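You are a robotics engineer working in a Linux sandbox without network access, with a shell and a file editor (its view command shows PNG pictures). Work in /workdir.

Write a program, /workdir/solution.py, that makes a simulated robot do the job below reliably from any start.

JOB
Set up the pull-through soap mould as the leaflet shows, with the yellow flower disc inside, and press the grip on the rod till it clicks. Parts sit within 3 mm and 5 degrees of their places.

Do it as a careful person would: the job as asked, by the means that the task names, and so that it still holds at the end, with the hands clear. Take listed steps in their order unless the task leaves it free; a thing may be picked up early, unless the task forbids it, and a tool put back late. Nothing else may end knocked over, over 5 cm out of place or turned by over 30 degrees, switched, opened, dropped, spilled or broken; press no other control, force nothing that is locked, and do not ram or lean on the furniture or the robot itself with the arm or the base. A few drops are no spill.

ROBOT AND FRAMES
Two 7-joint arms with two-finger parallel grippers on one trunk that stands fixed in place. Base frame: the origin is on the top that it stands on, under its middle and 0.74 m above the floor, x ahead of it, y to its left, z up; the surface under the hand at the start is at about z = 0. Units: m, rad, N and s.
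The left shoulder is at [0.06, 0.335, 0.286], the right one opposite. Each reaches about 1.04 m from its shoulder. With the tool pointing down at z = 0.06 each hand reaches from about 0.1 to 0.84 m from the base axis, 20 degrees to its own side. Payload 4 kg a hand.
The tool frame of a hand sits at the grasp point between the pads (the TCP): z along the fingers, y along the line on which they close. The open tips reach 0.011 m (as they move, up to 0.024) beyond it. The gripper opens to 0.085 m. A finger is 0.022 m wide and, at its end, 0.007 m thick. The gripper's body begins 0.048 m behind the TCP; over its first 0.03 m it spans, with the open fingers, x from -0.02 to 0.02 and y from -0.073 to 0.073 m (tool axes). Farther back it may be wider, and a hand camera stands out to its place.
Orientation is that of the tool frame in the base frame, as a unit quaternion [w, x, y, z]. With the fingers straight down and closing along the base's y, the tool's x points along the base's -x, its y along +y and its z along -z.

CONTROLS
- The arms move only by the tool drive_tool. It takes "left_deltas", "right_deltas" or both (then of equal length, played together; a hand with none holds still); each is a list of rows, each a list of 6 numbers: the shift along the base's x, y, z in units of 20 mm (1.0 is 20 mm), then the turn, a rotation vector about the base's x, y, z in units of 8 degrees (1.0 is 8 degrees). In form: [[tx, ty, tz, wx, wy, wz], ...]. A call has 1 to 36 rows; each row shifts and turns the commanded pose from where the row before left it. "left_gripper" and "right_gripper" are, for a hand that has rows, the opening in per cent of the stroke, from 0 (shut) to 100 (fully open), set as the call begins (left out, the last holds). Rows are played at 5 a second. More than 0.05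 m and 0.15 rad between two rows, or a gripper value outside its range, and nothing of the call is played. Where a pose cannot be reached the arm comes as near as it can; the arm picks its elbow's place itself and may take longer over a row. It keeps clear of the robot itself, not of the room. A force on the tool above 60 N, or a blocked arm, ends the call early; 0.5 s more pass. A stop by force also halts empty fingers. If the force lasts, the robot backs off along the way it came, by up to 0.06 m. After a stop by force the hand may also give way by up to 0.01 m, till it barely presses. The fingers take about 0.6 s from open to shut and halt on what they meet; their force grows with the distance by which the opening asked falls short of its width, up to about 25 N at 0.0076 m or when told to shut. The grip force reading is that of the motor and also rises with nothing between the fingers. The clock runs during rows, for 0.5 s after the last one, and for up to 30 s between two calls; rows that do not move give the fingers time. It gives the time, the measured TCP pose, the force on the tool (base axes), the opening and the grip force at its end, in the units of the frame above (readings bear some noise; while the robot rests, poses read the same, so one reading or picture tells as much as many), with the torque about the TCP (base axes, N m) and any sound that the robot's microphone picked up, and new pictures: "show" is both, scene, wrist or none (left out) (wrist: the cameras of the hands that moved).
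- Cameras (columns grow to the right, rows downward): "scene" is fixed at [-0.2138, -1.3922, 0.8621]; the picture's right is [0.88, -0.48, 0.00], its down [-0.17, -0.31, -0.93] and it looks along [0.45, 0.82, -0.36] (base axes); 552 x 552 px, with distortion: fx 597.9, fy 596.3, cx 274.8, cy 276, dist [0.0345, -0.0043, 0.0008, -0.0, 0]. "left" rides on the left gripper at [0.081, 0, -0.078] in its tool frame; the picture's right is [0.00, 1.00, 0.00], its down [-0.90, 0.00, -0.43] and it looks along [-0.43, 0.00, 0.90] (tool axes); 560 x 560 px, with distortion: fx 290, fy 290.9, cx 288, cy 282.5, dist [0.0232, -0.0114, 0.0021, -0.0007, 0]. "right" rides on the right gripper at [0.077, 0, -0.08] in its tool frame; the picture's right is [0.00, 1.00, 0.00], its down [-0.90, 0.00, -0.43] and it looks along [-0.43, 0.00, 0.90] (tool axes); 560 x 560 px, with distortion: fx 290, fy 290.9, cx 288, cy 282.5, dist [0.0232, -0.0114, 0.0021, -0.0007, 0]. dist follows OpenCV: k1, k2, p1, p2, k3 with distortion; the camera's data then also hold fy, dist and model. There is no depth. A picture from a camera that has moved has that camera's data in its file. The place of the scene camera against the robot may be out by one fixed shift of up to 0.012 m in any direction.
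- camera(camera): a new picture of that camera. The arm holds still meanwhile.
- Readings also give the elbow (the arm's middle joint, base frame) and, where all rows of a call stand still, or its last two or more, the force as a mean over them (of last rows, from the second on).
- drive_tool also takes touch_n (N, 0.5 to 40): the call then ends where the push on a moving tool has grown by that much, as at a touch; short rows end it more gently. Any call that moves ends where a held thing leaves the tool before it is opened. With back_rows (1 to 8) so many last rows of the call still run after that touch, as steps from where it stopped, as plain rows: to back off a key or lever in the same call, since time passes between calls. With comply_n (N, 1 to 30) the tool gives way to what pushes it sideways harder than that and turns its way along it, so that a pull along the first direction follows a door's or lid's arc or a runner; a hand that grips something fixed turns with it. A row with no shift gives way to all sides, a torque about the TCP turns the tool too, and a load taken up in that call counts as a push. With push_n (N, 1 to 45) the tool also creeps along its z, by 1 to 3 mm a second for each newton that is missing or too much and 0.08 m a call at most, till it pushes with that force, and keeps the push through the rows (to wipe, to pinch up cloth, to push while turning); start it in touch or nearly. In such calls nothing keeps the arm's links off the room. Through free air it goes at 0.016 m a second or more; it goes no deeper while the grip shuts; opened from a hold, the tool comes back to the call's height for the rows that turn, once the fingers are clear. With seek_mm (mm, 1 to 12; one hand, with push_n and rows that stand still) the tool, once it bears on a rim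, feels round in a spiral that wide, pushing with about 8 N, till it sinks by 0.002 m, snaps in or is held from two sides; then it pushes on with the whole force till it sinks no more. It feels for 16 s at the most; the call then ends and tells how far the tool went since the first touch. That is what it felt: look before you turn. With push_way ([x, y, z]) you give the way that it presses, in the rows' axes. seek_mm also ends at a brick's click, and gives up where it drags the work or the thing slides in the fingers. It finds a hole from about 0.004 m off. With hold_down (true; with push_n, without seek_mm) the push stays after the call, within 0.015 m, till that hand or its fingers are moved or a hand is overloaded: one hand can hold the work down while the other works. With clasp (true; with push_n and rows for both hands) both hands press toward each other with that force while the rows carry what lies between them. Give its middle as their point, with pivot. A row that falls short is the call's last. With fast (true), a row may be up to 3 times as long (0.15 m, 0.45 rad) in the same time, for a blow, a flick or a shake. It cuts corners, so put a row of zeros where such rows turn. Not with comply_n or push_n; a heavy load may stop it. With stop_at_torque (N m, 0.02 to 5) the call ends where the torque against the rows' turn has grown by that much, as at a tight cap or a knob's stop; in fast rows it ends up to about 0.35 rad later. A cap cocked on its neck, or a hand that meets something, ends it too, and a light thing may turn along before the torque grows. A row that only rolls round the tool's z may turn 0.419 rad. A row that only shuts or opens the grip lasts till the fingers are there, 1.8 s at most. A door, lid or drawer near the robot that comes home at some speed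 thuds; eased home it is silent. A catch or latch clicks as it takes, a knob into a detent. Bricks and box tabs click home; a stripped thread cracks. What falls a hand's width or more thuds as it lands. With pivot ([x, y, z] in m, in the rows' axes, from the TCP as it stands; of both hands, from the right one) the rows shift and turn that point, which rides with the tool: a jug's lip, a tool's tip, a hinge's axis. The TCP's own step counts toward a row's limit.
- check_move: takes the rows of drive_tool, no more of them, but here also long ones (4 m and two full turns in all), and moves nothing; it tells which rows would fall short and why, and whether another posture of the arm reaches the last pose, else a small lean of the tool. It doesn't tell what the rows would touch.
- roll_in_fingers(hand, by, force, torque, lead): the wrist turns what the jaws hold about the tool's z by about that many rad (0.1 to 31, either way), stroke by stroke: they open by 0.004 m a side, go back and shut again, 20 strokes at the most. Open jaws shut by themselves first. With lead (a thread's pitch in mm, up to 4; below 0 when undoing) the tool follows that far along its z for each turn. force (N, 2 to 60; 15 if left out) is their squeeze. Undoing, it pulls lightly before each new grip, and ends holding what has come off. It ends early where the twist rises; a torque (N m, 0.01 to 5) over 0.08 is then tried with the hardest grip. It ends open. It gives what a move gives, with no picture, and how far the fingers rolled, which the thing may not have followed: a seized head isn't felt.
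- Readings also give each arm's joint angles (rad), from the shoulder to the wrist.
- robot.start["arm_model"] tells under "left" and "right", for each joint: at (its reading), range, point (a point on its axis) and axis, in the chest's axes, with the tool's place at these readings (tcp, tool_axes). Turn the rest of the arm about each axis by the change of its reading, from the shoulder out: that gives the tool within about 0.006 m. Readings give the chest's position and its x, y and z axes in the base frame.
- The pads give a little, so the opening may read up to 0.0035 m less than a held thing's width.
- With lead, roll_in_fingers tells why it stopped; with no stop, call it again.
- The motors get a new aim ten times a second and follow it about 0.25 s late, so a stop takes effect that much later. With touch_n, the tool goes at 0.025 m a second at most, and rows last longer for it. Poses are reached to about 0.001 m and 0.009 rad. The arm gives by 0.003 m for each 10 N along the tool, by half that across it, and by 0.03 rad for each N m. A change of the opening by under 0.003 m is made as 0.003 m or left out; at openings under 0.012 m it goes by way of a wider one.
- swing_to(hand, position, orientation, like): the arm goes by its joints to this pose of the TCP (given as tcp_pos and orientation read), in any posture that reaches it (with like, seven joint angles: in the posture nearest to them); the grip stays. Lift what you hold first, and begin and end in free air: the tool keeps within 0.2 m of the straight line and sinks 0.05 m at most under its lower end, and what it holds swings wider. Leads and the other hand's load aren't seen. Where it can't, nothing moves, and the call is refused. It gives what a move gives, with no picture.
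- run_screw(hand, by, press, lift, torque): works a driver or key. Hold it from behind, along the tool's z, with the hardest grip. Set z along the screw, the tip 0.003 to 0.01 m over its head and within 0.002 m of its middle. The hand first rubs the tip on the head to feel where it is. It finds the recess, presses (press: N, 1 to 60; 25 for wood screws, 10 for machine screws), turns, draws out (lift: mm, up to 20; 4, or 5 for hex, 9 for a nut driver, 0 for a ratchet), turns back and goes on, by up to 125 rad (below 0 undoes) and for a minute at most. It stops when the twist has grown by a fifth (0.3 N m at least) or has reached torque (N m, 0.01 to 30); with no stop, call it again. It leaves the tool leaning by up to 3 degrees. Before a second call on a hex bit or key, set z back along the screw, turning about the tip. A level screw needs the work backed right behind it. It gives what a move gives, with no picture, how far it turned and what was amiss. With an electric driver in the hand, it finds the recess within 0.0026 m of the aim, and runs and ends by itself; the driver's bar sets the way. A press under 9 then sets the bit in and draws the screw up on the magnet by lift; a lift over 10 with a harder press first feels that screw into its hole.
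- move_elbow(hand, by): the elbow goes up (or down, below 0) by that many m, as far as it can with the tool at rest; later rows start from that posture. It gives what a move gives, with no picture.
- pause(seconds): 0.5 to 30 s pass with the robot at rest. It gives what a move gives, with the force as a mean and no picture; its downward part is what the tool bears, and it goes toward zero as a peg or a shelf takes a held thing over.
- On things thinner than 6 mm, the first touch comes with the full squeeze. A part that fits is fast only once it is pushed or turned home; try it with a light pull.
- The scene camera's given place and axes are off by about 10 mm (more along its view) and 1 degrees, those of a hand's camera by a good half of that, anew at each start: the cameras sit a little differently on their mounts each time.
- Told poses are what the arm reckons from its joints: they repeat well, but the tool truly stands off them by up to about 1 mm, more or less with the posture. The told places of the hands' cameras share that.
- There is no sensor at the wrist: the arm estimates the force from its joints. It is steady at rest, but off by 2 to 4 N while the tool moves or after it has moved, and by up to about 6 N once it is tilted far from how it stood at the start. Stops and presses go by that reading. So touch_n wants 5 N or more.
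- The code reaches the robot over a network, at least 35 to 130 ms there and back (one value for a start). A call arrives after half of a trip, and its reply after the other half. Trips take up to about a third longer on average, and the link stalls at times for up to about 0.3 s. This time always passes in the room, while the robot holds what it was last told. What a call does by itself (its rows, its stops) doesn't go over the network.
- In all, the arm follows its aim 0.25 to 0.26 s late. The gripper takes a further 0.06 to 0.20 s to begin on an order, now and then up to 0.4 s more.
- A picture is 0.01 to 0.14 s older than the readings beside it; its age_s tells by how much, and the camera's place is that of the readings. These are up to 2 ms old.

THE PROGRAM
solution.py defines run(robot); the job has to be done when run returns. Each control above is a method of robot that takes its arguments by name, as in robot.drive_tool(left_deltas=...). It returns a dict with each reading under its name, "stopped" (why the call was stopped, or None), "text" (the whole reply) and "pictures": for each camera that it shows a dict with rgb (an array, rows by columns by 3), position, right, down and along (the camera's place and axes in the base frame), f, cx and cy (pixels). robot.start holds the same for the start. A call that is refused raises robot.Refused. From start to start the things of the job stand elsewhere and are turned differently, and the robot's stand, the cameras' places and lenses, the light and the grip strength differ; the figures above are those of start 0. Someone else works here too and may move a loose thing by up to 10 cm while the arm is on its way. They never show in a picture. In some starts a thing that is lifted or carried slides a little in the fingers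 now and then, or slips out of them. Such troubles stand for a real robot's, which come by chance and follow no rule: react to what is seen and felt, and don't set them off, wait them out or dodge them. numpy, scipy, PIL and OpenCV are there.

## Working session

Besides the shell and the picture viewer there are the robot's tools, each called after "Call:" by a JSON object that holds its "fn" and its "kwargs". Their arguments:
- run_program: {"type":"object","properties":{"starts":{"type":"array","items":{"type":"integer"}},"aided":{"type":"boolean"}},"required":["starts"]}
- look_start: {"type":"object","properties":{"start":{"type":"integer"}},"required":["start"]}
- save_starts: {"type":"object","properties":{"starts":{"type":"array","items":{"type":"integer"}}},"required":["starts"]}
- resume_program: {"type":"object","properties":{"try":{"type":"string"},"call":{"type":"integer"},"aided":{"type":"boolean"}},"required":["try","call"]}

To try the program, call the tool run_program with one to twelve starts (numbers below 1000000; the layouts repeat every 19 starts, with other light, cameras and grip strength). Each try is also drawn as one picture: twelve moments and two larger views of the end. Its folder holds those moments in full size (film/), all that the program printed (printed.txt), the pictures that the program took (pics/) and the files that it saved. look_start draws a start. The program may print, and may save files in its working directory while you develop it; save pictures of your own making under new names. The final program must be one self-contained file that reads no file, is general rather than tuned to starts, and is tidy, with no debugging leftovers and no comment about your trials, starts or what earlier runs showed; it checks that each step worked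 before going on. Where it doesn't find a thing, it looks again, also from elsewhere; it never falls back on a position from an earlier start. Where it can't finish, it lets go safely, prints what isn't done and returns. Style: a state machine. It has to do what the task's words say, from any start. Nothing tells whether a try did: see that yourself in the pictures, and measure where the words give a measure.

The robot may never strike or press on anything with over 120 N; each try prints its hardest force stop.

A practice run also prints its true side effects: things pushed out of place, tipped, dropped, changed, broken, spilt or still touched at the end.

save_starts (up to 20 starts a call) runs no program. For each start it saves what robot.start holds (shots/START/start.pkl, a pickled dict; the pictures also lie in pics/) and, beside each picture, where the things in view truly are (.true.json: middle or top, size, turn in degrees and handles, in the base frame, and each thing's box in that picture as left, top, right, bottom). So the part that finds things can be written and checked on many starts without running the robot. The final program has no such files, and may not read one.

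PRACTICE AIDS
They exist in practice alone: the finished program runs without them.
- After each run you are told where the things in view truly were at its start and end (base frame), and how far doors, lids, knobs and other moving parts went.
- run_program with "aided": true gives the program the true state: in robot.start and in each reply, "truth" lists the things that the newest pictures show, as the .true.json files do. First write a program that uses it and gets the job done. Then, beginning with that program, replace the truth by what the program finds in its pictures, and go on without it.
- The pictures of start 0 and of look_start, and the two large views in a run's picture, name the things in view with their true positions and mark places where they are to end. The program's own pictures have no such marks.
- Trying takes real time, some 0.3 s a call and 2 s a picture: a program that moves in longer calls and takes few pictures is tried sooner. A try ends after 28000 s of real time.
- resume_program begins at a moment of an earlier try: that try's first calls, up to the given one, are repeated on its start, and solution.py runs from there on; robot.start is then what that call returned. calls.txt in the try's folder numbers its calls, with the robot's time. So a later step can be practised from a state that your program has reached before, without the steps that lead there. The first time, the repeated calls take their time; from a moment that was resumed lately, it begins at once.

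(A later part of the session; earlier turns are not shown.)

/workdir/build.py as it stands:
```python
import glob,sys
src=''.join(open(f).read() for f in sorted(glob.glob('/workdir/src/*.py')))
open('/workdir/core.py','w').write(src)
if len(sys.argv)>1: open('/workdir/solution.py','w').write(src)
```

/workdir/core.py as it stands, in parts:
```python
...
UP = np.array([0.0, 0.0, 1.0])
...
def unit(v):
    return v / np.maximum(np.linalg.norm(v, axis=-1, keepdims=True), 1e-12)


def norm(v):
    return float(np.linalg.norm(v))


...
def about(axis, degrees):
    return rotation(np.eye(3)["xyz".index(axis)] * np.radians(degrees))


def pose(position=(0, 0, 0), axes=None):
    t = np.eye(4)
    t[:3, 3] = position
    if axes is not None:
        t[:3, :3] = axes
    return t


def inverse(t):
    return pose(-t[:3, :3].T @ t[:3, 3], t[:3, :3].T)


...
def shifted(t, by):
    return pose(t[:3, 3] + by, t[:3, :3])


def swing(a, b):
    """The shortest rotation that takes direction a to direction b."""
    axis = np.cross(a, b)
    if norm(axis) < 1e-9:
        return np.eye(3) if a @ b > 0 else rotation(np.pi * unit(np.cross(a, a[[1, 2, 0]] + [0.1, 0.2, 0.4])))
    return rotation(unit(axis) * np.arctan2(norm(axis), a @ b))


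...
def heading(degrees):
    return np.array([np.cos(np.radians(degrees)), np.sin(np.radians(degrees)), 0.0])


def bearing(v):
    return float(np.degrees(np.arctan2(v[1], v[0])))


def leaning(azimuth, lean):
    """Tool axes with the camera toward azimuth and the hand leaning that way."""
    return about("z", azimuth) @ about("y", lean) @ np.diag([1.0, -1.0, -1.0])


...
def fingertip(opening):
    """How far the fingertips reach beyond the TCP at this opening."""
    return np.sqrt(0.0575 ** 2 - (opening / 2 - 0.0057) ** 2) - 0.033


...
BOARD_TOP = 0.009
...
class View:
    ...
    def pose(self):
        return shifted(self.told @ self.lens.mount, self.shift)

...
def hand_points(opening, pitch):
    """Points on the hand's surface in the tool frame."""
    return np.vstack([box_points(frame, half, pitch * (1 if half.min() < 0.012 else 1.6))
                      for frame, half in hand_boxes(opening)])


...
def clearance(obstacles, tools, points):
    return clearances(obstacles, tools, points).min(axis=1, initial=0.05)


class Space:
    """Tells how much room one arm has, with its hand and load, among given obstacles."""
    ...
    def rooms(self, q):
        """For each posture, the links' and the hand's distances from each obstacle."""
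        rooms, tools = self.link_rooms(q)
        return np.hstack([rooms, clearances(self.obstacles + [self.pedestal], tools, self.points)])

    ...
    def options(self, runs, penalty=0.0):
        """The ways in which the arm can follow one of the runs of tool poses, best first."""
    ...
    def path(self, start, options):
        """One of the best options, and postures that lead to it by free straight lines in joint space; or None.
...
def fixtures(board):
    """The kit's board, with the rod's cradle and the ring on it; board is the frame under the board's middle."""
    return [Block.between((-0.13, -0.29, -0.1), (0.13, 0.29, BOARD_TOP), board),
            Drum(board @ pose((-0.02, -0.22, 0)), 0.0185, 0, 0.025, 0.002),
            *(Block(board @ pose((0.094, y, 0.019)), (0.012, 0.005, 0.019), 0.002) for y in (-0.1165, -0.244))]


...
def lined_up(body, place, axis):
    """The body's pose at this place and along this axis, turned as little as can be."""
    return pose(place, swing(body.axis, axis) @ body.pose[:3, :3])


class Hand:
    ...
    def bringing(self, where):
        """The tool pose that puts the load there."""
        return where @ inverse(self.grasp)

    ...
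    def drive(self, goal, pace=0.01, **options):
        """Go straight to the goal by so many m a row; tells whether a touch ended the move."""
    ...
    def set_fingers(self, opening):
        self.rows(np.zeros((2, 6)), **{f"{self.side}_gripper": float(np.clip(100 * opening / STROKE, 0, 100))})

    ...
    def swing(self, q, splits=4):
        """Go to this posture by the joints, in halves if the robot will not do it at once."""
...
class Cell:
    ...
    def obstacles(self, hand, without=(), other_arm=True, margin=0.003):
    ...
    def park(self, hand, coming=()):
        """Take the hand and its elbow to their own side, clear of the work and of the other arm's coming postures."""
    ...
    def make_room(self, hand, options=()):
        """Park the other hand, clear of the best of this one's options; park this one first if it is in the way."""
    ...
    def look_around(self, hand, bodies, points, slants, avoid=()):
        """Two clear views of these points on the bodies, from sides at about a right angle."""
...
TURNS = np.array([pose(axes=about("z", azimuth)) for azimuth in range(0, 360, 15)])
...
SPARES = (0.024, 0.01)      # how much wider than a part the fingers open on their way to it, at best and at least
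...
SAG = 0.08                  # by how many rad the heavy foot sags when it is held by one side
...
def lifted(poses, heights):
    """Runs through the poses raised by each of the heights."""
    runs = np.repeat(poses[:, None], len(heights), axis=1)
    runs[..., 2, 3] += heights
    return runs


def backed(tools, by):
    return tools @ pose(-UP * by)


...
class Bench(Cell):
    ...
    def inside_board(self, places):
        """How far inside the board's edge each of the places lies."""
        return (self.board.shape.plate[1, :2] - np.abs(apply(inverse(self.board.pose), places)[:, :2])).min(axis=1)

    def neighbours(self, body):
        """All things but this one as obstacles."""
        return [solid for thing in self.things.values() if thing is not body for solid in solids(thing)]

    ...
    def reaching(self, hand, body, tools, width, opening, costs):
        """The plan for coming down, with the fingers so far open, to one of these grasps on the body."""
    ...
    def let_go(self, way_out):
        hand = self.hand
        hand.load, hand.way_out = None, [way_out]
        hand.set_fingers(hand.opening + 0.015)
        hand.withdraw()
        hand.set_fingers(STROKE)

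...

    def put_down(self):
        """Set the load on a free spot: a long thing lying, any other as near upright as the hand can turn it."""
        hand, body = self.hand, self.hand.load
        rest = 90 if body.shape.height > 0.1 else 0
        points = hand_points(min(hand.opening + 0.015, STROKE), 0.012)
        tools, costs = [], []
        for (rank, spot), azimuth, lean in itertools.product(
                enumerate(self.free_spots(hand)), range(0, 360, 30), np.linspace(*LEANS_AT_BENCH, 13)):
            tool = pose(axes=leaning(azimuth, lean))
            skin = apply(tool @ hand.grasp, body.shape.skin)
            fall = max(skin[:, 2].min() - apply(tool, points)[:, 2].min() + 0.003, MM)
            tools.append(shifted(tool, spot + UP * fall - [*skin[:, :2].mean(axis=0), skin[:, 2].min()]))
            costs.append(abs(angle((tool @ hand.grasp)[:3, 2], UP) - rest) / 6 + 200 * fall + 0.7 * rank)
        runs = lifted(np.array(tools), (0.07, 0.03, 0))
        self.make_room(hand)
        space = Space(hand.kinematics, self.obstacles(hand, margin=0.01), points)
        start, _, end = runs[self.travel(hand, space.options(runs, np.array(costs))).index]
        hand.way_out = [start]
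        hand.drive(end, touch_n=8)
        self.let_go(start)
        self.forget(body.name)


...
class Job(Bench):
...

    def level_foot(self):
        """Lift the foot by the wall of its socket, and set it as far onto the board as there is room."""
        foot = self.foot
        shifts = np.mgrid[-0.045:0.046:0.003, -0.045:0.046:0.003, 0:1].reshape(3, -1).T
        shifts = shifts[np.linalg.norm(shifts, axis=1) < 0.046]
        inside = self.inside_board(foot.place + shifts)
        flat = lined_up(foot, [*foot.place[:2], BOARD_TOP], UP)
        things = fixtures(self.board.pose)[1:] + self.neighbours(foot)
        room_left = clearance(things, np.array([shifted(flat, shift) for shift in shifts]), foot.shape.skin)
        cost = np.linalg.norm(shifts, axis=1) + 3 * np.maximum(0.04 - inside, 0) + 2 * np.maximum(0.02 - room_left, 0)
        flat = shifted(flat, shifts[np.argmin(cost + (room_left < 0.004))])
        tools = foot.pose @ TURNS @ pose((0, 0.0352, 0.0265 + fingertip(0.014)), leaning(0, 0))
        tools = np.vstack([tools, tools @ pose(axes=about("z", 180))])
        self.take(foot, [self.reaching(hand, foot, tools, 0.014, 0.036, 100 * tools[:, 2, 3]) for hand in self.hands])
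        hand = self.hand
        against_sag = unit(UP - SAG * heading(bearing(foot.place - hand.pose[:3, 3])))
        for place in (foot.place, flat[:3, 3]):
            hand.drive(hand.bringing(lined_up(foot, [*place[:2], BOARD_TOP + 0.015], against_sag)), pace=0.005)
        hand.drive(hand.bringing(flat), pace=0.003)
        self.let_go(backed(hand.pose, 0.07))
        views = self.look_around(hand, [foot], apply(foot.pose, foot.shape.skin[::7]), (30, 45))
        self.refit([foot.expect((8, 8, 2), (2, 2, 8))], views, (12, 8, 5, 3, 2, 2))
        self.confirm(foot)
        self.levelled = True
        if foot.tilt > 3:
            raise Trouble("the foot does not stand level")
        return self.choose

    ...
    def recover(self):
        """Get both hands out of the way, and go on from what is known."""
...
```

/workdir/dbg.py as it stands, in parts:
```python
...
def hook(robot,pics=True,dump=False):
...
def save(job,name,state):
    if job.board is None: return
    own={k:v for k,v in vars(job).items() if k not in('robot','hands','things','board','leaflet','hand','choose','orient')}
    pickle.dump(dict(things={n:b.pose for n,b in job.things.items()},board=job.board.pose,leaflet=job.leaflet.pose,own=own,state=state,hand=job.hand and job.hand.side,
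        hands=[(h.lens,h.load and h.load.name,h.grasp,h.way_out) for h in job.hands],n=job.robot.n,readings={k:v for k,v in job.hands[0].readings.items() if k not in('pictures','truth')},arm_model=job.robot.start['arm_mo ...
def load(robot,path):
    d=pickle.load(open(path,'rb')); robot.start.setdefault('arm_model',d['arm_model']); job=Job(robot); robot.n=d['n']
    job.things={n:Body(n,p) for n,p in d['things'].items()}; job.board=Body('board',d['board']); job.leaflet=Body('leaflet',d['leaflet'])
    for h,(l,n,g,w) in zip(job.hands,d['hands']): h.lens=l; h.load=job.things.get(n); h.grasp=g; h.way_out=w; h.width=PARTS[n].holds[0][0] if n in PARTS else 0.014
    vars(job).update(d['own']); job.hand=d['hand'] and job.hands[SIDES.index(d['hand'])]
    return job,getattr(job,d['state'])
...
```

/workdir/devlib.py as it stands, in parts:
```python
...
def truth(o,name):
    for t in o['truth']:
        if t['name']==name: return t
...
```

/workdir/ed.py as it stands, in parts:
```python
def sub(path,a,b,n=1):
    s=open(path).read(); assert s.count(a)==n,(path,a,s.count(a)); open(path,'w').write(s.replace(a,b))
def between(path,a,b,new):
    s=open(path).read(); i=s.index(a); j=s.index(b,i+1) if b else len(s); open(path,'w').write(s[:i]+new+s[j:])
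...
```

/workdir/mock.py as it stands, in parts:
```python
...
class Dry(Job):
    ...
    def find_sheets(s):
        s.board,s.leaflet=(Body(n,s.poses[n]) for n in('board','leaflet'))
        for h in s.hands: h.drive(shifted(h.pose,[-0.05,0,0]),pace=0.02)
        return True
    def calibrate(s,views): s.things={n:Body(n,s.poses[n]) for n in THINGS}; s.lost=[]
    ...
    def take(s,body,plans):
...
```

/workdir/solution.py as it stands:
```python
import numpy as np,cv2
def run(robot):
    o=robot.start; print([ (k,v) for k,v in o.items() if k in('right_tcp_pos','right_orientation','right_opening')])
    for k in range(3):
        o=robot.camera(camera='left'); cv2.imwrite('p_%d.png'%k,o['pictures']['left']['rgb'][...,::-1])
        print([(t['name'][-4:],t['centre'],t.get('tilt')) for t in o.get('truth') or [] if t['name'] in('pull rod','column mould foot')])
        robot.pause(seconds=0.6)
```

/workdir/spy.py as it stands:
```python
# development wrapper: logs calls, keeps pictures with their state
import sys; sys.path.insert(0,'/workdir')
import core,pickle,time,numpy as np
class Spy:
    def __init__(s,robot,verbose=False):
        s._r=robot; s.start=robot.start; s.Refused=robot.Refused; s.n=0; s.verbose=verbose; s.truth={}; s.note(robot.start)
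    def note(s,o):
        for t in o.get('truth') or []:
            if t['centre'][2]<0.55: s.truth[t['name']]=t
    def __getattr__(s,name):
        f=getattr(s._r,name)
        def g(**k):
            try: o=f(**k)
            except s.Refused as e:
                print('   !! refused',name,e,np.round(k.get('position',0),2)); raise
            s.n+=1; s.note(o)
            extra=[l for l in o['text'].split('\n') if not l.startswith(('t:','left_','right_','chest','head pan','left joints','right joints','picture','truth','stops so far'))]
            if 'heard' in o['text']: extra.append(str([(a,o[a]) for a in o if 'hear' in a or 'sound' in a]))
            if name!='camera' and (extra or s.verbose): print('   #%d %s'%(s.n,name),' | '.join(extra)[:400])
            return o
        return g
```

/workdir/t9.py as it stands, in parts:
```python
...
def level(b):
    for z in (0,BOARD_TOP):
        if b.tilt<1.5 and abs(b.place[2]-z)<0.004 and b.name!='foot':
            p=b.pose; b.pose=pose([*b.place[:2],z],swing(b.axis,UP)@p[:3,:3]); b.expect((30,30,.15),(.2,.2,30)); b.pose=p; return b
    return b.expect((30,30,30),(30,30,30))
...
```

Call:
{"fn": "resume_program", "kwargs": {"try": "037_start115", "call": 155, "aided": true}}

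```text
start 115: the program ran to its end; ended at 353 s after 6 calls; force stops 0; side effects: none; picture: runs/042_start115/film.png
truly, at the start (base frame, m): column mould foot middle [0.17, -0.073, 0.027], turned 91.0 degrees; mould end cap middle [0.357, 0.213, 0.023], turned 165.0 degrees; pull rod middle [0.38, -0.039, 0.032], turned 1.0 degrees; flower pattern disc middle [0.282, 0.321, 0.018], turned 2.0 degrees; mould pipe middle [0.382, 0.419, 0.069], turned 94.0 degrees; guide collar middle [0.21, 0.027, 0.018], turned -94.0 degrees; pouring spout middle [0.302, -0.174, 0.019], turned 50.0 degrees; rod grip middle [0.361, 0.118, 0.022], turned -176.0 degrees; leaflet middle [0.53, 0.135, 0.133], turned -90.0 degrees; star pattern disc middle [0.235, 0.239, 0.018], turned -89.0 degrees; column mould kit board middle [0.282, 0.137, 0.018], turned -89.0 degrees; wheel pattern disc middle [0.232, 0.383, 0.018], turned -89.0 degrees; leaflet middle [0.506, 0.135, 0.773], turned 90.0 degrees; leaflet middle [0.506, -0.293, 0.773], turned 90.0 degrees
truly, at the end (base frame, m): column mould foot middle [0.184, -0.075, 0.027], turned 90.0 degrees; mould end cap middle [0.184, -0.076, 0.048], turned 102.0 degrees; pull rod middle [0.18, -0.076, 0.131], turned 165.0 degrees; flower pattern disc middle [0.282, 0.321, 0.018], turned 2.0 degrees; mould pipe middle [0.382, 0.419, 0.069], turned 94.0 degrees; guide collar middle [0.21, 0.027, 0.018], turned -94.0 degrees; pouring spout middle [0.317, -0.182, 0.019], turned 3.0 degrees; rod grip middle [0.361, 0.118, 0.022], turned -176.0 degrees; wheel pattern disc middle [0.232, 0.383, 0.018], turned -89.0 degrees; column mould kit board middle [0.282, 0.137, 0.018], turned -89.0 degrees; star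 pattern disc middle [0.235, 0.239, 0.018], turned -89.0 degrees
[('right_tcp_pos', [0.243, -0.1756, 0.259]), ('right_orientation', [-0.109, 0.846, -0.488, -0.183]), ('right_opening', 0.0851)]
[('foot', [0.184, -0.075, 0.027], 2), (' rod', [0.18, -0.076, 0.131], 2)]
[('foot', [0.184, -0.075, 0.027], 2), (' rod', [0.18, -0.076, 0.131], 2)]
[('foot', [0.184, -0.075, 0.027], 2), (' rod', [0.18, -0.076, 0.131], 2)]
```

```bash
cd /workdir && python3 - <<'EOF'
import cv2,numpy as np
ims=[cv2.imread('runs/032_start82/fit0%s.jpg'%k) for k in('15_0','15_1','18_0','18_1')]
print([i.shape for i in ims])
cv2.imwrite('/tmp/m82.png',np.vstack([np.hstack(ims[:2]),np.hstack(ims[2:])]))
EOF
for d in runs/02[4-9]_* runs/03[0-2]_*; do [ -f $d/log.txt ] && awk -v d=$d '/== aim rod/{f=1;next} /^==/{f=0} f&&/rod d/&&/cap d/{print d, $0}' $d/log.txt; done | sed 's/runs\///' | cut -c1-190; grep -l "rod caught" runs/*/log.txt runs/*/printed.txt | tr '\n' ' '
```

```text
[(560, 560, 3), (560, 560, 3), (560, 560, 3), (560, 560, 3)]
024_start10   fit15 #84 | rod d[0.5 0.2 -0.2] 0.5° t1.2 s0.56/204 err[-0.3 -0.2 0.8] T1 | cap d[0.3 0.3 0.2] 0.0° t0.7 s0.59/306 err[-1.8 -0.0 0.5] T0
024_start2   fit17 #107 | rod d[-0.7 -0.2 -0.1] 0.3° t0.8 s0.60/251 err[-0.1 -1.2 0.3] T1 | cap d[0.4 0.3 0.1] 0.1° t0.4 s0.56/363 err[-0.2 -0.4 0.2] T0
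024_start5   fit15 #83 | rod d[-0.4 -0.1 0.1] 0.1° t0.6 s0.63/238 err[-0.4 -0.5 1.2] T1 | cap d[-0.0 0.1 0.1] 0.1° t0.3 s0.56/325 err[-0.6 -0.4 0.5] T0
024_start7   fit15 #83 | rod d[-0.5 0.1 -0.2] 0.2° t0.5 s0.66/220 err[-0.3 0.1 1.2] T0 | cap d[0.1 0.1 0.1] 0.1° t0.6 s0.59/338 err[0.2 -0.4 0.6] T0
027_start0   fit15 #91 | rod d[-0.3 0.5 0.7] 0.3° t2.8 s0.54/259 err[0.3 -1.1 0.1] T2 | cap d[-0.1 0.2 0.1] 0.1° t0.5 s0.52/336 err[0.3 -0.4 0.4] T0
027_start12   fit19 #94 | rod d[-0.6 -0.2 0.3] 0.2° t0.5 s0.55/270 err[-0.4 -0.7 0.5] T1 | cap d[0.0 0.1 0.1] 0.1° t0.4 s0.61/306 err[-1.0 -0.4 0.1] T0
027_start15   fit15 #95 | rod d[-0.8 -2.2 -0.1] 1.5° t1.9 s0.52/218 err[-1.2 -2.7 0.7] T3 | cap d[-0.0 -0.3 -0.0] 0.2° t1.2 s0.59/284 err[0.6 -2.5 0.1] T0
027_start17   fit15 #73 | rod d[-0.2 -0.1 0.1] 0.1° t0.4 s0.64/279 err[0.1 -1.1 0.8] T0 | cap d[0.2 0.5 0.2] 0.2° t0.7 s0.58/310 err[0.4 -0.6 0.9] T0
027_start3   fit15 #81 | rod d[-0.4 0.5 0.0] 0.3° t0.7 s0.63/218 err[0.9 0.2 0.6] T0 | cap d[0.0 0.5 0.1] 0.1° t0.3 s0.57/303 err[0.1 -0.0 0.7] T1
027_start4   fit15 #92 | rod d[-0.2 -0.6 -0.2] 0.3° t0.2 s0.58/214 err[0.3 -1.7 0.2] T0 | cap d[0.3 0.3 0.1] 0.1° t0.7 s0.59/303 err[-0.4 -1.1 0.6] T0
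027_start8   fit19 #116 | rod d[-0.1 0.4 0.2] 0.1° t0.2 s0.64/254 err[0.5 0.0 0.1] T0 | cap d[-0.1 -0.1 0.1] 0.1° t1.1 s0.63/308 err[-0.6 -0.2 0.2] T1
028_start58   fit20 #167 | rod d[-1.1 1.5 -0.2] 0.7° t0.9 s0.54/230 err[-0.8 1.9 3.2] T1 | cap d[0.0 0.1 0.1] 0.2° t0.3 s0.58/307 err[0.6 0.2 0.5] T0
028_start63   fit18 #112 | rod d[-0.5 -0.7 0.5] 0.6° t0.8 s0.41/242 err[0.6 -2.6 2.2] T179 | cap d[0.1 -0.1 0.1] 0.1° t0.5 s0.63/311 err[0.0 -1.5 0.5] T0
028_start66   fit15 #91 | rod d[-0.1 0.1 -0.1] 0.1° t0.4 s0.67/255 err[0.2 0.1 0.4] T0 | cap d[0.3 0.1 0.1] 0.1° t0.3 s0.59/318 err[0.3 -0.0 0.1] T0
028_start68   fit24 #433 | rod d[-0.4 -0.0 0.4] 0.2° t1.8 s0.50/208 err[-1.1 0.4 2.2] T178 | cap d[0.1 -0.2 0.2] 0.0° t0.7 s0.55/331 err[-1.0 1.3 -0.1] T0
028_start70   fit19 #107 | rod d[-0.2 0.3 0.7] 0.1° t0.5 s0.51/281 err[0.4 -0.1 -3.8] T1 | cap d[0.1 -0.2 0.0] 0.2° t0.4 s0.63/306 err[-0.1 0.2 0.0] T0
028_start71   fit18 #112 | rod d[-0.4 -0.2 0.3] 0.6° t0.4 s0.54/201 err[-0.7 -0.7 0.1] T0 | cap d[0.5 0.0 0.2] 0.1° t0.3 s0.46/351 err[-0.2 0.3 -0.2] T0
028_start72   fit15 #102 | rod d[-0.4 0.7 0.2] 0.1° t0.4 s0.63/270 err[-0.4 0.0 0.7] T0 | cap d[-0.2 0.2 0.1] 0.2° t0.2 s0.65/383 err[-0.9 0.1 0.9] T0
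028_start73   fit15 #89 | rod d[-0.5 0.5 0.1] 0.2° t0.3 s0.55/270 err[0.2 -0.7 0.9] T0 | cap d[0.2 0.2 0.2] 0.1° t0.3 s0.57/356 err[-0.8 -0.7 0.2] T0
028_start75   fit19 #113 | rod d[-0.5 -0.1 -0.0] 0.1° t0.2 s0.63/204 err[-0.6 -0.8 0.0] T0 | cap d[0.1 0.1 0.1] 0.1° t0.5 s0.58/338 err[-0.2 -0.3 0.5] T0
029_start58   fit19 #144 | rod d[-0.6 0.6 0.1] 1.0° t0.9 s0.61/237 err[-1.1 1.2 0.2] T1 | cap d[-0.0 -0.1 0.0] 0.2° t0.4 s0.60/306 err[0.2 0.4 0.3] T0
029_start63   fit18 #109 | rod d[-0.5 0.4 0.1] 0.2° t0.3 s0.56/253 err[0.1 -0.7 1.1] T0 | cap d[0.1 0.2 0.1] 0.1° t0.3 s0.65/352 err[-0.2 -0.6 0.7] T0
029_start68   fit21 #126 | rod d[-0.1 -0.4 0.1] 0.2° t0.7 s0.70/218 err[-0.7 -0.5 0.2] T1 | cap d[0.1 0.1 0.1] 0.1° t0.4 s0.59/304 err[-0.2 -1.2 0.0] T0
029_start75   fit19 #104 | rod d[-0.5 -0.5 -0.1] 0.1° t0.3 s0.66/227 err[-0.4 -1.1 0.8] T0 | cap d[-0.0 0.6 0.2] 0.1° t0.6 s0.59/301 err[-0.7 -0.8 0.3] T0
029_start78   fit21 #127 | rod d[-0.2 -0.2 -0.0] 0.2° t0.3 s0.62/242 err[0.3 -0.2 0.6] T0 | cap d[0.2 0.7 0.2] 0.0° t0.8 s0.61/306 err[0.1 0.3 0.3] T0
029_start81   fit15 #93 | rod d[-0.0 0.2 0.1] 0.3° t0.8 s0.66/253 err[-0.8 -0.5 0.9] T1 | cap d[0.3 0.1 -0.0] 0.1° t0.4 s0.63/352 err[-0.6 -0.5 1.2] T0
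029_start83   fit15 #88 | rod d[-0.5 -0.0 0.0] 0.1° t0.3 s0.55/226 err[-0.7 0.8 0.1] T0 | cap d[0.3 0.3 0.2] 0.1° t0.7 s0.54/349 err[-0.2 0.4 0.5] T1
029_start86   fit15 #87 | rod d[-0.4 -0.2 0.5] 0.3° t0.3 s0.53/199 err[-1.0 -1.0 3.7] T0 | cap d[-0.1 0.1 0.2] 0.0° t0.7 s0.50/296 err[-1.0 -1.2 0.1] T0
029_start86   fit18 #104 | rod d[-0.3 0.8 0.6] 0.2° t0.3 s0.45/207 err[-0.7 -2.5 -0.6] T0 | cap d[0.1 -0.3 -0.0] 0.1° t0.9 s0.54/334 err[-1.0 -1.3 -0.2] T0
032_start58   fit19 #114 | rod d[-0.4 0.1 -0.3] 0.2° t2.3 s0.53/280 err[0.6 -0.7 1.3] T2 | cap d[0.2 0.8 0.4] 0.2° t1.8 s0.53/298 err[-0.4 -0.2 0.5] T2
032_start63   fit18 #105 | rod d[-0.6 0.6 0.3] 0.1° t0.3 s0.62/266 err[-0.4 0.1 0.8] T0 | cap d[0.2 0.3 0.1] 0.1° t0.2 s0.66/341 err[-0.2 0.2 0.7] T0
032_start82   fit15 #81 | rod d[-0.1 -1.6 -0.1] 0.3° t1.1 s0.55/220 err[0.1 -2.0 -0.3] T1 | cap d[-0.1 -0.6 -0.0] 0.1° t0.8 s0.56/302 err[0.7 -0.4 -0.4] T0
032_start82   fit18 #98 | rod d[-0.3 -1.7 -0.3] 0.1° t0.3 s0.53/225 err[0.0 -1.9 0.2] T1 | cap d[-0.2 -0.4 0.0] 0.2° t1.1 s0.48/300 err[0.5 -1.3 -0.9] T0
032_start84   fit19 #109 | rod d[-0.1 -0.1 0.1] 0.0° t0.4 s0.54/223 err[0.4 0.0 0.0] T0 | cap d[-0.0 -0.1 0.3] 0.3° t1.2 s0.44/308 err[-0.3 -0.6 -0.0] T1
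032_start87   fit15 #90 | rod d[-0.4 -0.2 0.3] 0.6° t0.6 s0.66/231 err[-0.2 0.2 -0.2] T0 | cap d[-0.0 0.4 0.2] 0.2° t0.2 s0.65/348 err[0.1 -0.3 -0.2] T0
032_start88   fit20 #125 | rod d[0.1 -0.3 -0.1] 0.3° t0.6 s0.60/214 err[0.5 -0.0 0.0] T0 | cap d[0.1 0.0 0.1] 0.1° t0.2 s0.50/329 err[1.4 0.0 -0.3] T0
032_start89   fit19 #107 | rod d[-0.2 -0.6 -0.1] 0.4° t0.5 s0.57/197 err[-0.3 -0.5 0.1] T0 | cap d[0.1 0.0 0.1] 0.1° t0.4 s0.54/300 err[-0.6 -0.6 0.4] T0
032_start94   fit19 #115 | rod d[-0.3 -0.7 -0.2] 0.2° t0.2 s0.65/255 err[0.4 -0.8 0.5] T0 | cap d[0.0 0.1 0.1] 0.0° t0.6 s0.58/296 err[-0.8 -0.5 0.4] T0
runs/029_start86/log.txt runs/032_start82/log.txt runs/029_start86/printed.txt runs/032_start82/printed.txt runs/036_start101/printed.txt runs/037_start115/printed.txt 
```

View /tmp/m82.png

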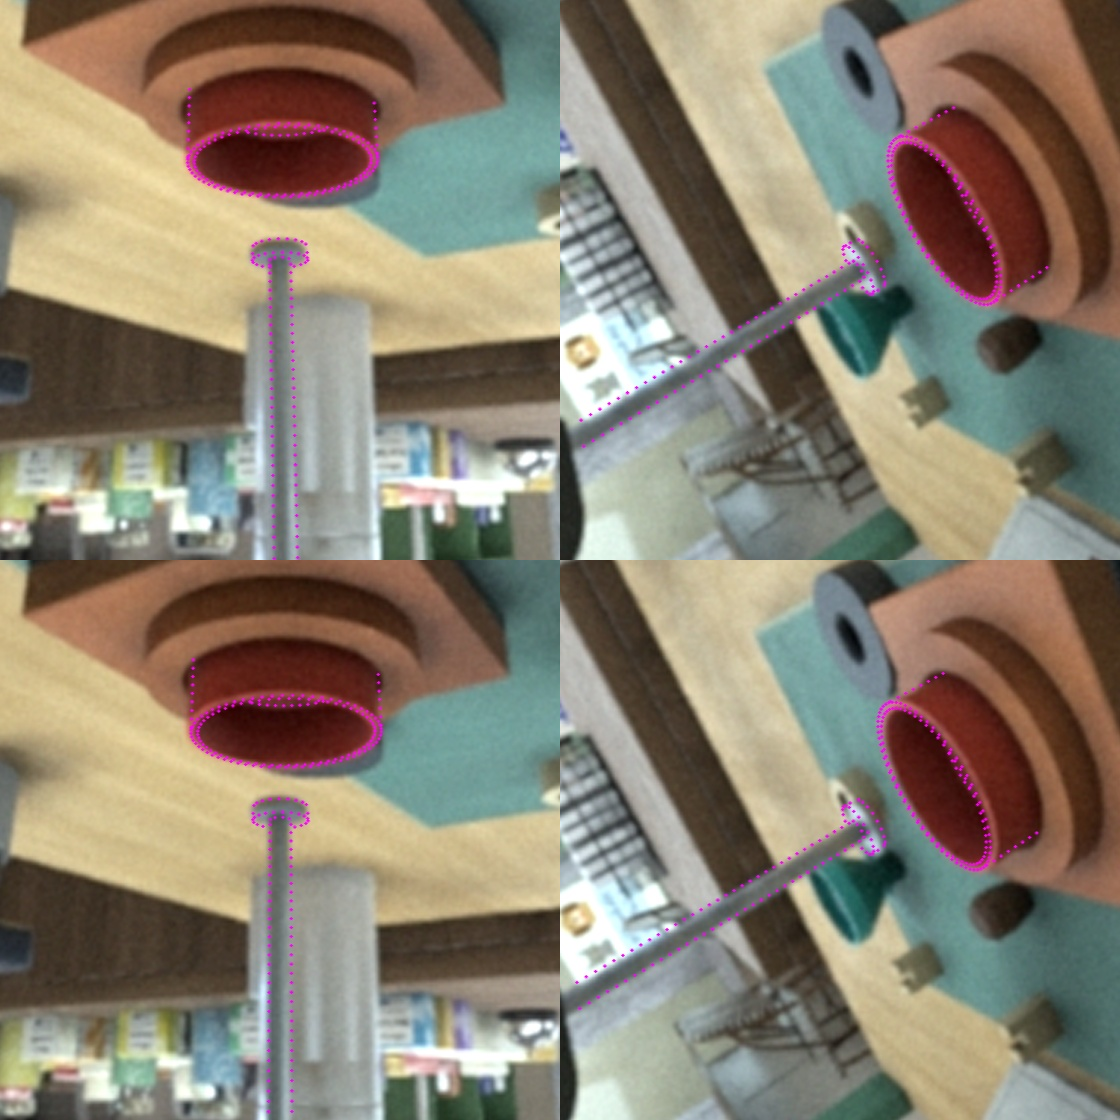

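```bash
cd /workdir && cat > /tmp/e.py <<'EOF'
import sys; sys.path.insert(0,'/workdir')
from ed import *
print(open('/workdir/ed.py').read())
EOF
python3 /tmp/e.py; python3 - <<'EOF'
import json
t=json.load(open('/workdir/shots/1/pics/000_scene.true.json'))
for k in t['things']:
    if 'foot' in k['name'] or 'board' in k['name']: print(k)
print([k for k in t if k!='things'])
EOF
```

```text
def sub(path,a,b,n=1):
    s=open(path).read(); assert s.count(a)==n,(path,a,s.count(a)); open(path,'w').write(s.replace(a,b))
def between(path,a,b,new):
    s=open(path).read(); i=s.index(a); j=s.index(b,i+1) if b else len(s); open(path,'w').write(s[:i]+new+s[j:])
A,B,C,D,E,F,G,H=('/workdir/src/'+n+'.py' for n in('a_base','b_shapes','c_fit','d_find','e_plan','f_hand','g_cell','h_job'))

{'name': 'column mould foot', 'centre': [0.17, -0.073, 0.027], 'size': [0.11, 0.11, 0.038], 'yaw': 91.0, 'tilt': 2, 'foot_top_z': [0.005, 0.048], 'box': [312, 274, 351, 312]}
{'name': 'column mould kit board', 'centre': [0.282, 0.137, 0.018], 'size': [0.58, 0.26, 0.036], 'yaw': -89.0, 'tilt': 0, 'foot_top_z': [0.0, 0.036], 'box': [207, 209, 364, 303]}
['time_s']
```

View /workdir/runs/037_start115/pics/014_left.png

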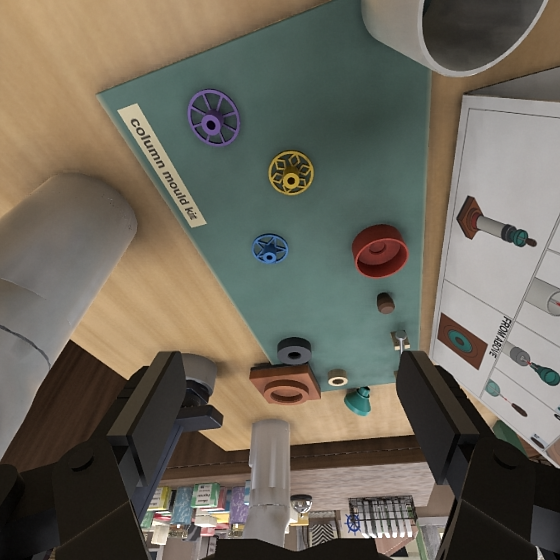

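```bash
cd /workdir && cp -r src src_036 && cat > /tmp/e.py <<'EOF'
import sys; sys.path.insert(0,'/workdir')
from ed import *
between(H,'    def level_foot(self):','        self.let_go(backed(hand.pose, 0.07))\n        views = self.look_around(hand, [foot]','''    def level_foot(self):
        """Lift the foot by the wall of its socket, and set it where it stands level."""
        foot = self.foot
        way = self.levelling_way()
        tools = foot.pose @ TURNS @ pose((0, 0.0352, 0.0265 + fingertip(0.014)), leaning(0, 0))
        tools = np.vstack([tools, tools @ pose(axes=about("z", 180))])
        plans = []
        for hand in self.hands:
            space = Space(hand.kinematics, self.obstacles(hand, [foot], other_arm=False), hand_points(0.036, 0.012))
            costs = {option.index: option.cost for option in space.options(way @ inverse(foot.pose) @ tools[:, None])[::-1]}
            good = tools[list(costs)]
            plans.append(self.reaching(hand, foot, good, 0.014, 0.036, 100 * good[:, 2, 3] + list(costs.values())))
        self.take(foot, plans)
        hand = self.hand
        against_sag = unit(UP - SAG * heading(bearing(foot.place - hand.pose[:3, 3])))
        for place in (foot.place + UP * (way[0, 2, 3] - foot.place[2]), way[-2, :3, 3]):
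            hand.drive(hand.bringing(lined_up(foot, place, against_sag)), pace=0.005)
        hand.drive(hand.bringing(way[-1]), pace=0.003)
''')
sub(H,'''    def put_down(self):''','''    def levelling_way(self):
        """Poses that take the foot, just over what is in its way, to the nearest place with room well on the board."""
        foot = self.foot
        things, flat = fixtures(self.board.pose)[1:] + self.neighbours(foot), lined_up(foot, [0, 0, BOARD_TOP], UP)

        def poses(places):
            return np.array([shifted(flat, [*place[:2], 0]) for place in places])

        spots = foot.place + np.mgrid[-0.25:0.25:0.005, -0.25:0.25:0.005, 0:1].reshape(3, -1).T
        spots = spots[self.inside_board(spots) > 0.04]
        room_left = clearance(things, poses(spots), foot.shape.skin)
        cost = np.linalg.norm(spots - foot.place, axis=1) + 4 * np.maximum(0.02 - room_left, 0) + (room_left < 0.004)
        line = poses(np.linspace(foot.place, spots[np.argmin(cost)], 8))
        ways = lifted(line, np.arange(0.015, 0.15, 0.005)).transpose(1, 0, 2, 3)
        way = next((way for way in ways if clearance(things, way, foot.shape.skin).min() > 0.01), ways[-1])
        return np.vstack([way, line[-1:]])

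    def put_down(self):''')
EOF
python3 /tmp/e.py && python3 build.py && cat > t30.py <<'EOF'
from mock import *
for L in (1,8,12,13,18):
    j=Dry(L); j.find_sheets(); j.calibrate(None)
    t0=time.time(); w=j.levelling_way(); f=j.foot
    print(L,'from',f.place,'tilt %.1f'%f.tilt,'inside %.3f'%j.inside_board(f.place[None])[0],'to',w[-1,:3,3],'dist %.3f'%norm((w[-1,:3,3]-f.place)[:2]),'lift %.3f'%(w[0,2,3]-BOARD_TOP),'%.1fs'%(time.time()-t0))
    j.park(j.hands[1]); j.park(j.hands[0])
    try: j.level_foot(); print('   ',j.hand.side,j.foot.place)
    except Trouble as e: print('   trouble',e)
EOF
export OMP_NUM_THREADS=1 OPENBLAS_NUM_THREADS=1; python3 t30.py
```

```text
1 from [ 0.17  -0.074  0.007] tilt 2.5 inside 0.011 to [0.305 0.001 0.009] dist 0.154 lift 0.035 0.2s
    left [0.305 0.001 0.009]
8 from [0.211 0.061 0.007] tilt 2.8 inside 0.017 to [0.236 0.061 0.009] dist 0.025 lift 0.015 0.2s
    right [0.236 0.061 0.009]
12 from [0.147 0.081 0.007] tilt 6.7 inside -0.008 to [0.197 0.081 0.009] dist 0.050 lift 0.015 0.2s
    right [0.197 0.081 0.009]
13 from [0.217 0.118 0.007] tilt 2.4 inside 0.014 to [0.247 0.118 0.009] dist 0.030 lift 0.015 0.2s
    right [0.247 0.118 0.009]
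18 from [0.208 0.19  0.007] tilt 2.9 inside 0.005 to [0.243 0.19  0.009] dist 0.035 lift 0.015 0.2s
    right [0.243 0.19  0.009]
```

```bash
cd /workdir && cat > solution.py <<'EOF'
import sys; sys.path.insert(0,'/workdir')
from dbg import *
@quiet
def run(robot):
    robot=Spy(robot); hook(robot,dump=False)
    job,state=load(robot,'/workdir/runs/032_start58/s0021.pkl')
    foot=job.foot; out=job.board.pose[:3,0]; orig=job.levelling_way
    for want in (0.030,0.0325,0.035,None):
        def way():
            flat=lined_up(foot,[*foot.place[:2],BOARD_TOP],UP)
            goal=foot.place+out*(want-job.inside_board(foot.place[None])[0]) if want else np.array([0.222,0.13,0])
            line=np.array([shifted(flat,[*(p-foot.place)[:2],0]) for p in np.linspace(foot.place,goal,8)])
            return np.vstack([lifted(line,[0.012 if want else 0.035])[:,0],line[-1:]])
        job.levelling_way=way
        try: job.level_foot()
        except Trouble as e: print(e); job.recover()
        t=robot.truth['column mould foot']
        print('want',want,'inside %.4f'%job.inside_board(foot.place[None])[0],'tilt %.2f'%foot.tilt,t['centre'],t['tilt'],t['yaw'],t.get('foot_top_z'))
    job.park(job.hand)
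EOF
```

```text
(no output)
```

Call:
{"fn": "resume_program", "kwargs": {"try": "032_start58", "call": 21, "aided": true}}

```text
start 58: the program crashed; ended at 40 s after 0 calls; force stops 0; side effects: none; picture: runs/043_start58/film.png
truly, at the start (base frame, m): column mould foot middle [0.17, -0.073, 0.027], turned 91.0 degrees; mould end cap middle [0.357, 0.212, 0.023], turned 165.0 degrees; pull rod middle [0.38, -0.039, 0.032], turned 1.0 degrees; flower pattern disc middle [0.282, 0.321, 0.018], turned 2.0 degrees; mould pipe middle [0.382, 0.419, 0.069], turned 94.0 degrees; guide collar middle [0.21, 0.027, 0.018], turned -94.0 degrees; pouring spout middle [0.302, -0.175, 0.019], turned 50.0 degrees; rod grip middle [0.361, 0.118, 0.022], turned -176.0 degrees; leaflet middle [0.53, 0.135, 0.133], turned -90.0 degrees; column mould kit board middle [0.282, 0.137, 0.018], turned -89.0 degrees; star pattern disc middle [0.235, 0.239, 0.018], turned -89.0 degrees; leaflet middle [0.506, 0.135, 0.773], turned 90.0 degrees; leaflet middle [0.506, -0.293, 0.773], turned 90.0 degrees; wheel pattern disc middle [0.232, 0.383, 0.018], turned -89.0 degrees
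truly, at the end (base frame, m): column mould foot middle [0.17, -0.073, 0.027], turned 91.0 degrees; mould end cap middle [0.357, 0.212, 0.023], turned 165.0 degrees; pull rod middle [0.38, -0.039, 0.032], turned 1.0 degrees; flower pattern disc middle [0.282, 0.321, 0.018], turned 2.0 degrees; mould pipe middle [0.382, 0.419, 0.069], turned 94.0 degrees; guide collar middle [0.21, 0.027, 0.018], turned -94.0 degrees; pouring spout middle [0.302, -0.175, 0.019], turned 50.0 degrees; rod grip middle [0.361, 0.118, 0.022], turned -176.0 degrees; wheel pattern disc middle [0.232, 0.383, 0.018], turned -89.0 degrees; star pattern disc middle [0.235, 0.239, 0.018], turned -89.0 degrees
Traceback (most recent call last):
  File "/workdir/dbg.py", line 66, in g
    try: f(robot)
         ~^^^^^^^
  File "solution.py", line 15, in run
    try: job.level_foot()
         ~~~~~~~~~~~~~~^^
  File "/workdir/dbg.py", line 39, in g
    save(self,'s%04d'%robot.n,f.__name__)
    ~~~~^^^^^^^^^^^^^^^^^^^^^^^^^^^^^^^^^
  File "/workdir/dbg.py", line 53, in save
    pickle.dump(dict(things={n:b.pose for n,b in job.things.items()},board=job.board.pose,leaflet=job.leaflet.pose,own=own,state=state,hand=job.hand and job.hand.side,
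    ~~~~~~~~~~~^^^^^^^^^^^^^^^^^^^^^^^^^^^^^^^^^^^^^^^^^^^^^^^^^^^^^^^^^^^^^^^^^^^^^^^^^^^^^^^^^^^^^^^^^^^^^^^^^^^^^^^^^^^^^^^^^^^^^^^^^^^^^^^^^^^^^^^^^^^^^^^^^^^^^^^^
AttributeError: Can't get local object 'run.<locals>.way'
```

```bash
cd /workdir && sed -i "s/if k not in('robot','hands','things','board','leaflet','hand','choose','orient')}/if k not in('robot','hands','things','board','leaflet','hand') and not callable(v)}/" dbg.py && grep -c "not callable" dbg.py
```

```text
1
```

Call:
{"fn": "resume_program", "kwargs": {"try": "032_start58", "call": 21, "aided": true}}

```text
start 58: the program ran to its end; ended at 199 s after 84 calls; force stops 0; side effects: none; picture: runs/044_start58/film.png
truly, at the start (base frame, m): column mould foot middle [0.17, -0.073, 0.027], turned 91.0 degrees; mould end cap middle [0.357, 0.212, 0.023], turned 165.0 degrees; pull rod middle [0.38, -0.039, 0.032], turned 1.0 degrees; flower pattern disc middle [0.282, 0.321, 0.018], turned 2.0 degrees; mould pipe middle [0.382, 0.419, 0.069], turned 94.0 degrees; guide collar middle [0.21, 0.027, 0.018], turned -94.0 degrees; pouring spout middle [0.302, -0.175, 0.019], turned 50.0 degrees; rod grip middle [0.361, 0.118, 0.022], turned -176.0 degrees; leaflet middle [0.53, 0.135, 0.133], turned -90.0 degrees; column mould kit board middle [0.282, 0.137, 0.018], turned -89.0 degrees; star pattern disc middle [0.235, 0.239, 0.018], turned -89.0 degrees; leaflet middle [0.506, 0.135, 0.773], turned 90.0 degrees; leaflet middle [0.506, -0.293, 0.773], turned 90.0 degrees; wheel pattern disc middle [0.232, 0.383, 0.018], turned -89.0 degrees
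truly, at the end (base frame, m): column mould foot middle [0.221, 0.132, 0.028], turned 92.0 degrees; mould end cap middle [0.357, 0.212, 0.023], turned 165.0 degrees; pull rod middle [0.38, -0.039, 0.032], turned 1.0 degrees; flower pattern disc middle [0.282, 0.321, 0.018], turned 2.0 degrees; mould pipe middle [0.382, 0.419, 0.069], turned 94.0 degrees; guide collar middle [0.21, 0.027, 0.018], turned -94.0 degrees; pouring spout middle [0.302, -0.175, 0.019], turned 50.0 degrees; rod grip middle [0.361, 0.118, 0.022], turned -176.0 degrees; wheel pattern disc middle [0.232, 0.383, 0.018], turned -89.0 degrees; star pattern disc middle [0.235, 0.239, 0.018], turned -89.0 degrees
want 0.03 inside 0.0306 tilt 1.83 [0.187, -0.075, 0.027] 2 91.0 [0.006, 0.048]
want 0.0325 inside 0.0332 tilt 0.23 [0.19, -0.073, 0.028] 0 91.0 [0.009, 0.047]
want 0.035 inside 0.0354 tilt 0.19 [0.192, -0.072, 0.028] 0 92.0 [0.009, 0.047]
want None inside 0.0698 tilt 0.25 [0.221, 0.132, 0.028] 0 92.0 [0.009, 0.047]
```

```bash
cd /workdir && cat > t31.py <<'EOF'
from mock import *
def setup():
    j=Dry(1); j.find_sheets(); j.calibrate(None)
    f=j.foot; f.pose=shifted(f.pose,[0.014,-0.002,0]); j.stack=['cap']; j.things['cap'].pose=f.pose@pose(UP*0.026)
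    head=np.array([0.160,-0.076,0.064]); ax=unit(np.array([-0.014,-0.084,0.003])-head)
    j.things['rod'].pose=pose(head,swing(UP,ax)); j.name='rod'
    j.park(j.hands[1]); j.park(j.hands[0]); j.hand=j.hands[1]; return j
if __name__=='__main__':
  j=setup(); body=j.things['rod']
  for spare,planner in itertools.product(SPARES,(j.plans_to_seat,j.plans_to_turn)):
    for hand in j.hands:
        for p in planner(hand,spare):
            if not p.options: continue
            o=sorted(p.options,key=lambda o:o.cost); j.make_room(hand,o); hand.set_fingers(p.opening)
            sp=j.space(hand); r=sp.rooms(np.array([k.posture for k in o[:500]])); t0=time.time()
            way=sp.path(hand.posture,o)
            print(spare,planner.__name__,hand.side,len(o),'cost %.1f'%o[0].cost,'free',(r.min(axis=1)>-0.002).sum(),'best room %.3f'%r.min(axis=1).max(),'worst obst',np.bincount(r.argmin(axis=1)).argmax(),r.shape[1],'way',way is not None,'%.0fs'%(time.time()-t0),p.runs[o[0].index][-1][:3,3],p.runs[o[0].index][-1][:3,2])
EOF
export OMP_NUM_THREADS=1 OPENBLAS_NUM_THREADS=1; timeout 550 python3 t31.py
```

```text
0.024 plans_to_seat left 2 cost 7.7 free 2 best room 0.007 worst obst 46 75 way False 4s [ 0.042 -0.087  0.032] [ 0.714  0.491 -0.499]
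0.024 plans_to_seat left 2 cost 8.9 free 2 best room 0.009 worst obst 46 75 way False 4s [ 0.044 -0.087  0.033] [ 0.628  0.518 -0.581]
0.024 plans_to_seat left 2 cost 10.3 free 2 best room 0.009 worst obst 46 75 way False 4s [ 0.046 -0.087  0.034] [ 0.532  0.538 -0.654]
0.024 plans_to_seat left 2 cost 8.5 free 2 best room 0.007 worst obst 46 75 way False 4s [ 0.042 -0.087  0.032] [ 0.714  0.491 -0.499]
0.024 plans_to_seat left 6 cost 10.4 free 6 best room 0.010 worst obst 46 75 way True 4s [ 0.049 -0.087  0.035] [ 0.413  0.551 -0.725]
0.024 plans_to_turn left 52 cost 4.9 free 12 best room 0.009 worst obst 35 75 way False 4s [ 0.053 -0.086  0.035] [ 0.691  0.499 -0.523]
0.024 plans_to_turn left 156 cost 6.6 free 52 best room 0.014 worst obst 35 75 way True 1s [ 0.047 -0.091  0.04 ] [ 0.691  0.499 -0.523]
0.024 plans_to_turn left 136 cost 8.8 free 136 best room 0.030 worst obst 46 75 way True 0s [ 0.121 -0.078  0.062] [ 0.073  0.048 -0.996]
0.024 plans_to_turn left 483 cost 10.3 free 345 best room 0.034 worst obst 46 75 way True 1s [ 0.121 -0.079  0.071] [ 0.073  0.048 -0.996]
0.024 plans_to_turn left 315 cost 6.4 free 229 best room 0.013 worst obst 46 75 way True 1s [ 0.086 -0.085  0.047] [ 0.691  0.499 -0.523]
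0.024 plans_to_turn left 483 cost 6.7 free 353 best room 0.016 worst obst 46 75 way True 1s [ 0.08  -0.089  0.051] [ 0.691  0.499 -0.523]
0.024 plans_to_turn left 88 cost 6.8 free 44 best room 0.015 worst obst 35 75 way True 1s [ 0.017 -0.088  0.033] [ 0.535  0.317 -0.783]
0.024 plans_to_turn right 12 cost 20.2 free 12 best room 0.005 worst obst 46 75 way True 0s [ 0.075 -0.085  0.043] [-0.69   0.238 -0.684]
0.024 plans_to_turn right 54 cost 11.6 free 54 best room 0.030 worst obst 46 75 way True 0s [ 0.124 -0.078  0.062] [-0.188  0.031 -0.982]
0.024 plans_to_turn right 212 cost 12.5 free 212 best room 0.034 worst obst 46 75 way True 0s [ 0.126 -0.074  0.07 ] [-0.184 -0.194 -0.964]
0.024 plans_to_turn right 136 cost 9.4 free 136 best room 0.013 worst obst 46 75 way True 0s [ 0.099 -0.077  0.051] [-0.432 -0.171 -0.886]
0.024 plans_to_turn right 223 cost 10.7 free 223 best room 0.016 worst obst 46 75 way True 0s [ 0.098 -0.075  0.06 ] [-0.184 -0.194 -0.964]
0.01 plans_to_turn left 64 cost 7.4 free 64 best room 0.019 worst obst 46 75 way True 0s [ 0.05  -0.087  0.045] [ 0.535  0.317 -0.783]
0.01 plans_to_turn left 160 cost 8.8 free 140 best room 0.033 worst obst 46 75 way True 0s [ 0.121 -0.078  0.062] [ 0.073  0.048 -0.996]
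0.01 plans_to_turn left 347 cost 10.3 free 309 best room 0.036 worst obst 46 75 way True 0s [ 0.121 -0.079  0.071] [ 0.073  0.048 -0.996]
0.01 plans_to_turn left 240 cost 7.7 free 218 best room 0.017 worst obst 46 75 way True 0s [ 0.096 -0.079  0.052] [-0.188  0.031 -0.982]
0.01 plans_to_turn left 320 cost 7.8 free 286 best room 0.021 worst obst 46 75 way True 0s [ 0.088 -0.085  0.059] [ 0.301  0.317 -0.899]
0.01 plans_to_turn left 16 cost 6.7 free 16 best room 0.008 worst obst 46 75 way True 0s [ 0.025 -0.086  0.031] [ 0.301  0.317 -0.899]
0.01 plans_to_turn left 58 cost 5.9 free 42 best room 0.016 worst obst 46 75 way True 5s [ 0.013 -0.088  0.03 ] [ 0.732  0.296 -0.614]
0.01 plans_to_turn right 13 cost 17.2 free 13 best room 0.003 worst obst 46 75 way True 0s [ 0.074 -0.083  0.044] [-0.666  0.121 -0.736]
0.01 plans_to_turn right 78 cost 11.7 free 78 best room 0.033 worst obst 46 75 way True 0s [ 0.124 -0.078  0.062] [-0.188  0.031 -0.982]
0.01 plans_to_turn right 159 cost 12.5 free 159 best room 0.036 worst obst 46 75 way True 0s [ 0.126 -0.074  0.07 ] [-0.184 -0.194 -0.964]
0.01 plans_to_turn right 106 cost 9.4 free 106 best room 0.017 worst obst 46 75 way True 0s [ 0.099 -0.077  0.051] [-0.432 -0.171 -0.886]
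0.01 plans_to_turn right 134 cost 10.7 free 134 best room 0.021 worst obst 46 75 way True 0s [ 0.098 -0.075  0.06 ] [-0.184 -0.194 -0.964]
0.01 plans_to_turn right 4 cost 5.7 free 4 best room 0.004 worst obst 46 75 way True 1s [ 0.013 -0.088  0.03 ] [ 0.732  0.296 -0.614]
```

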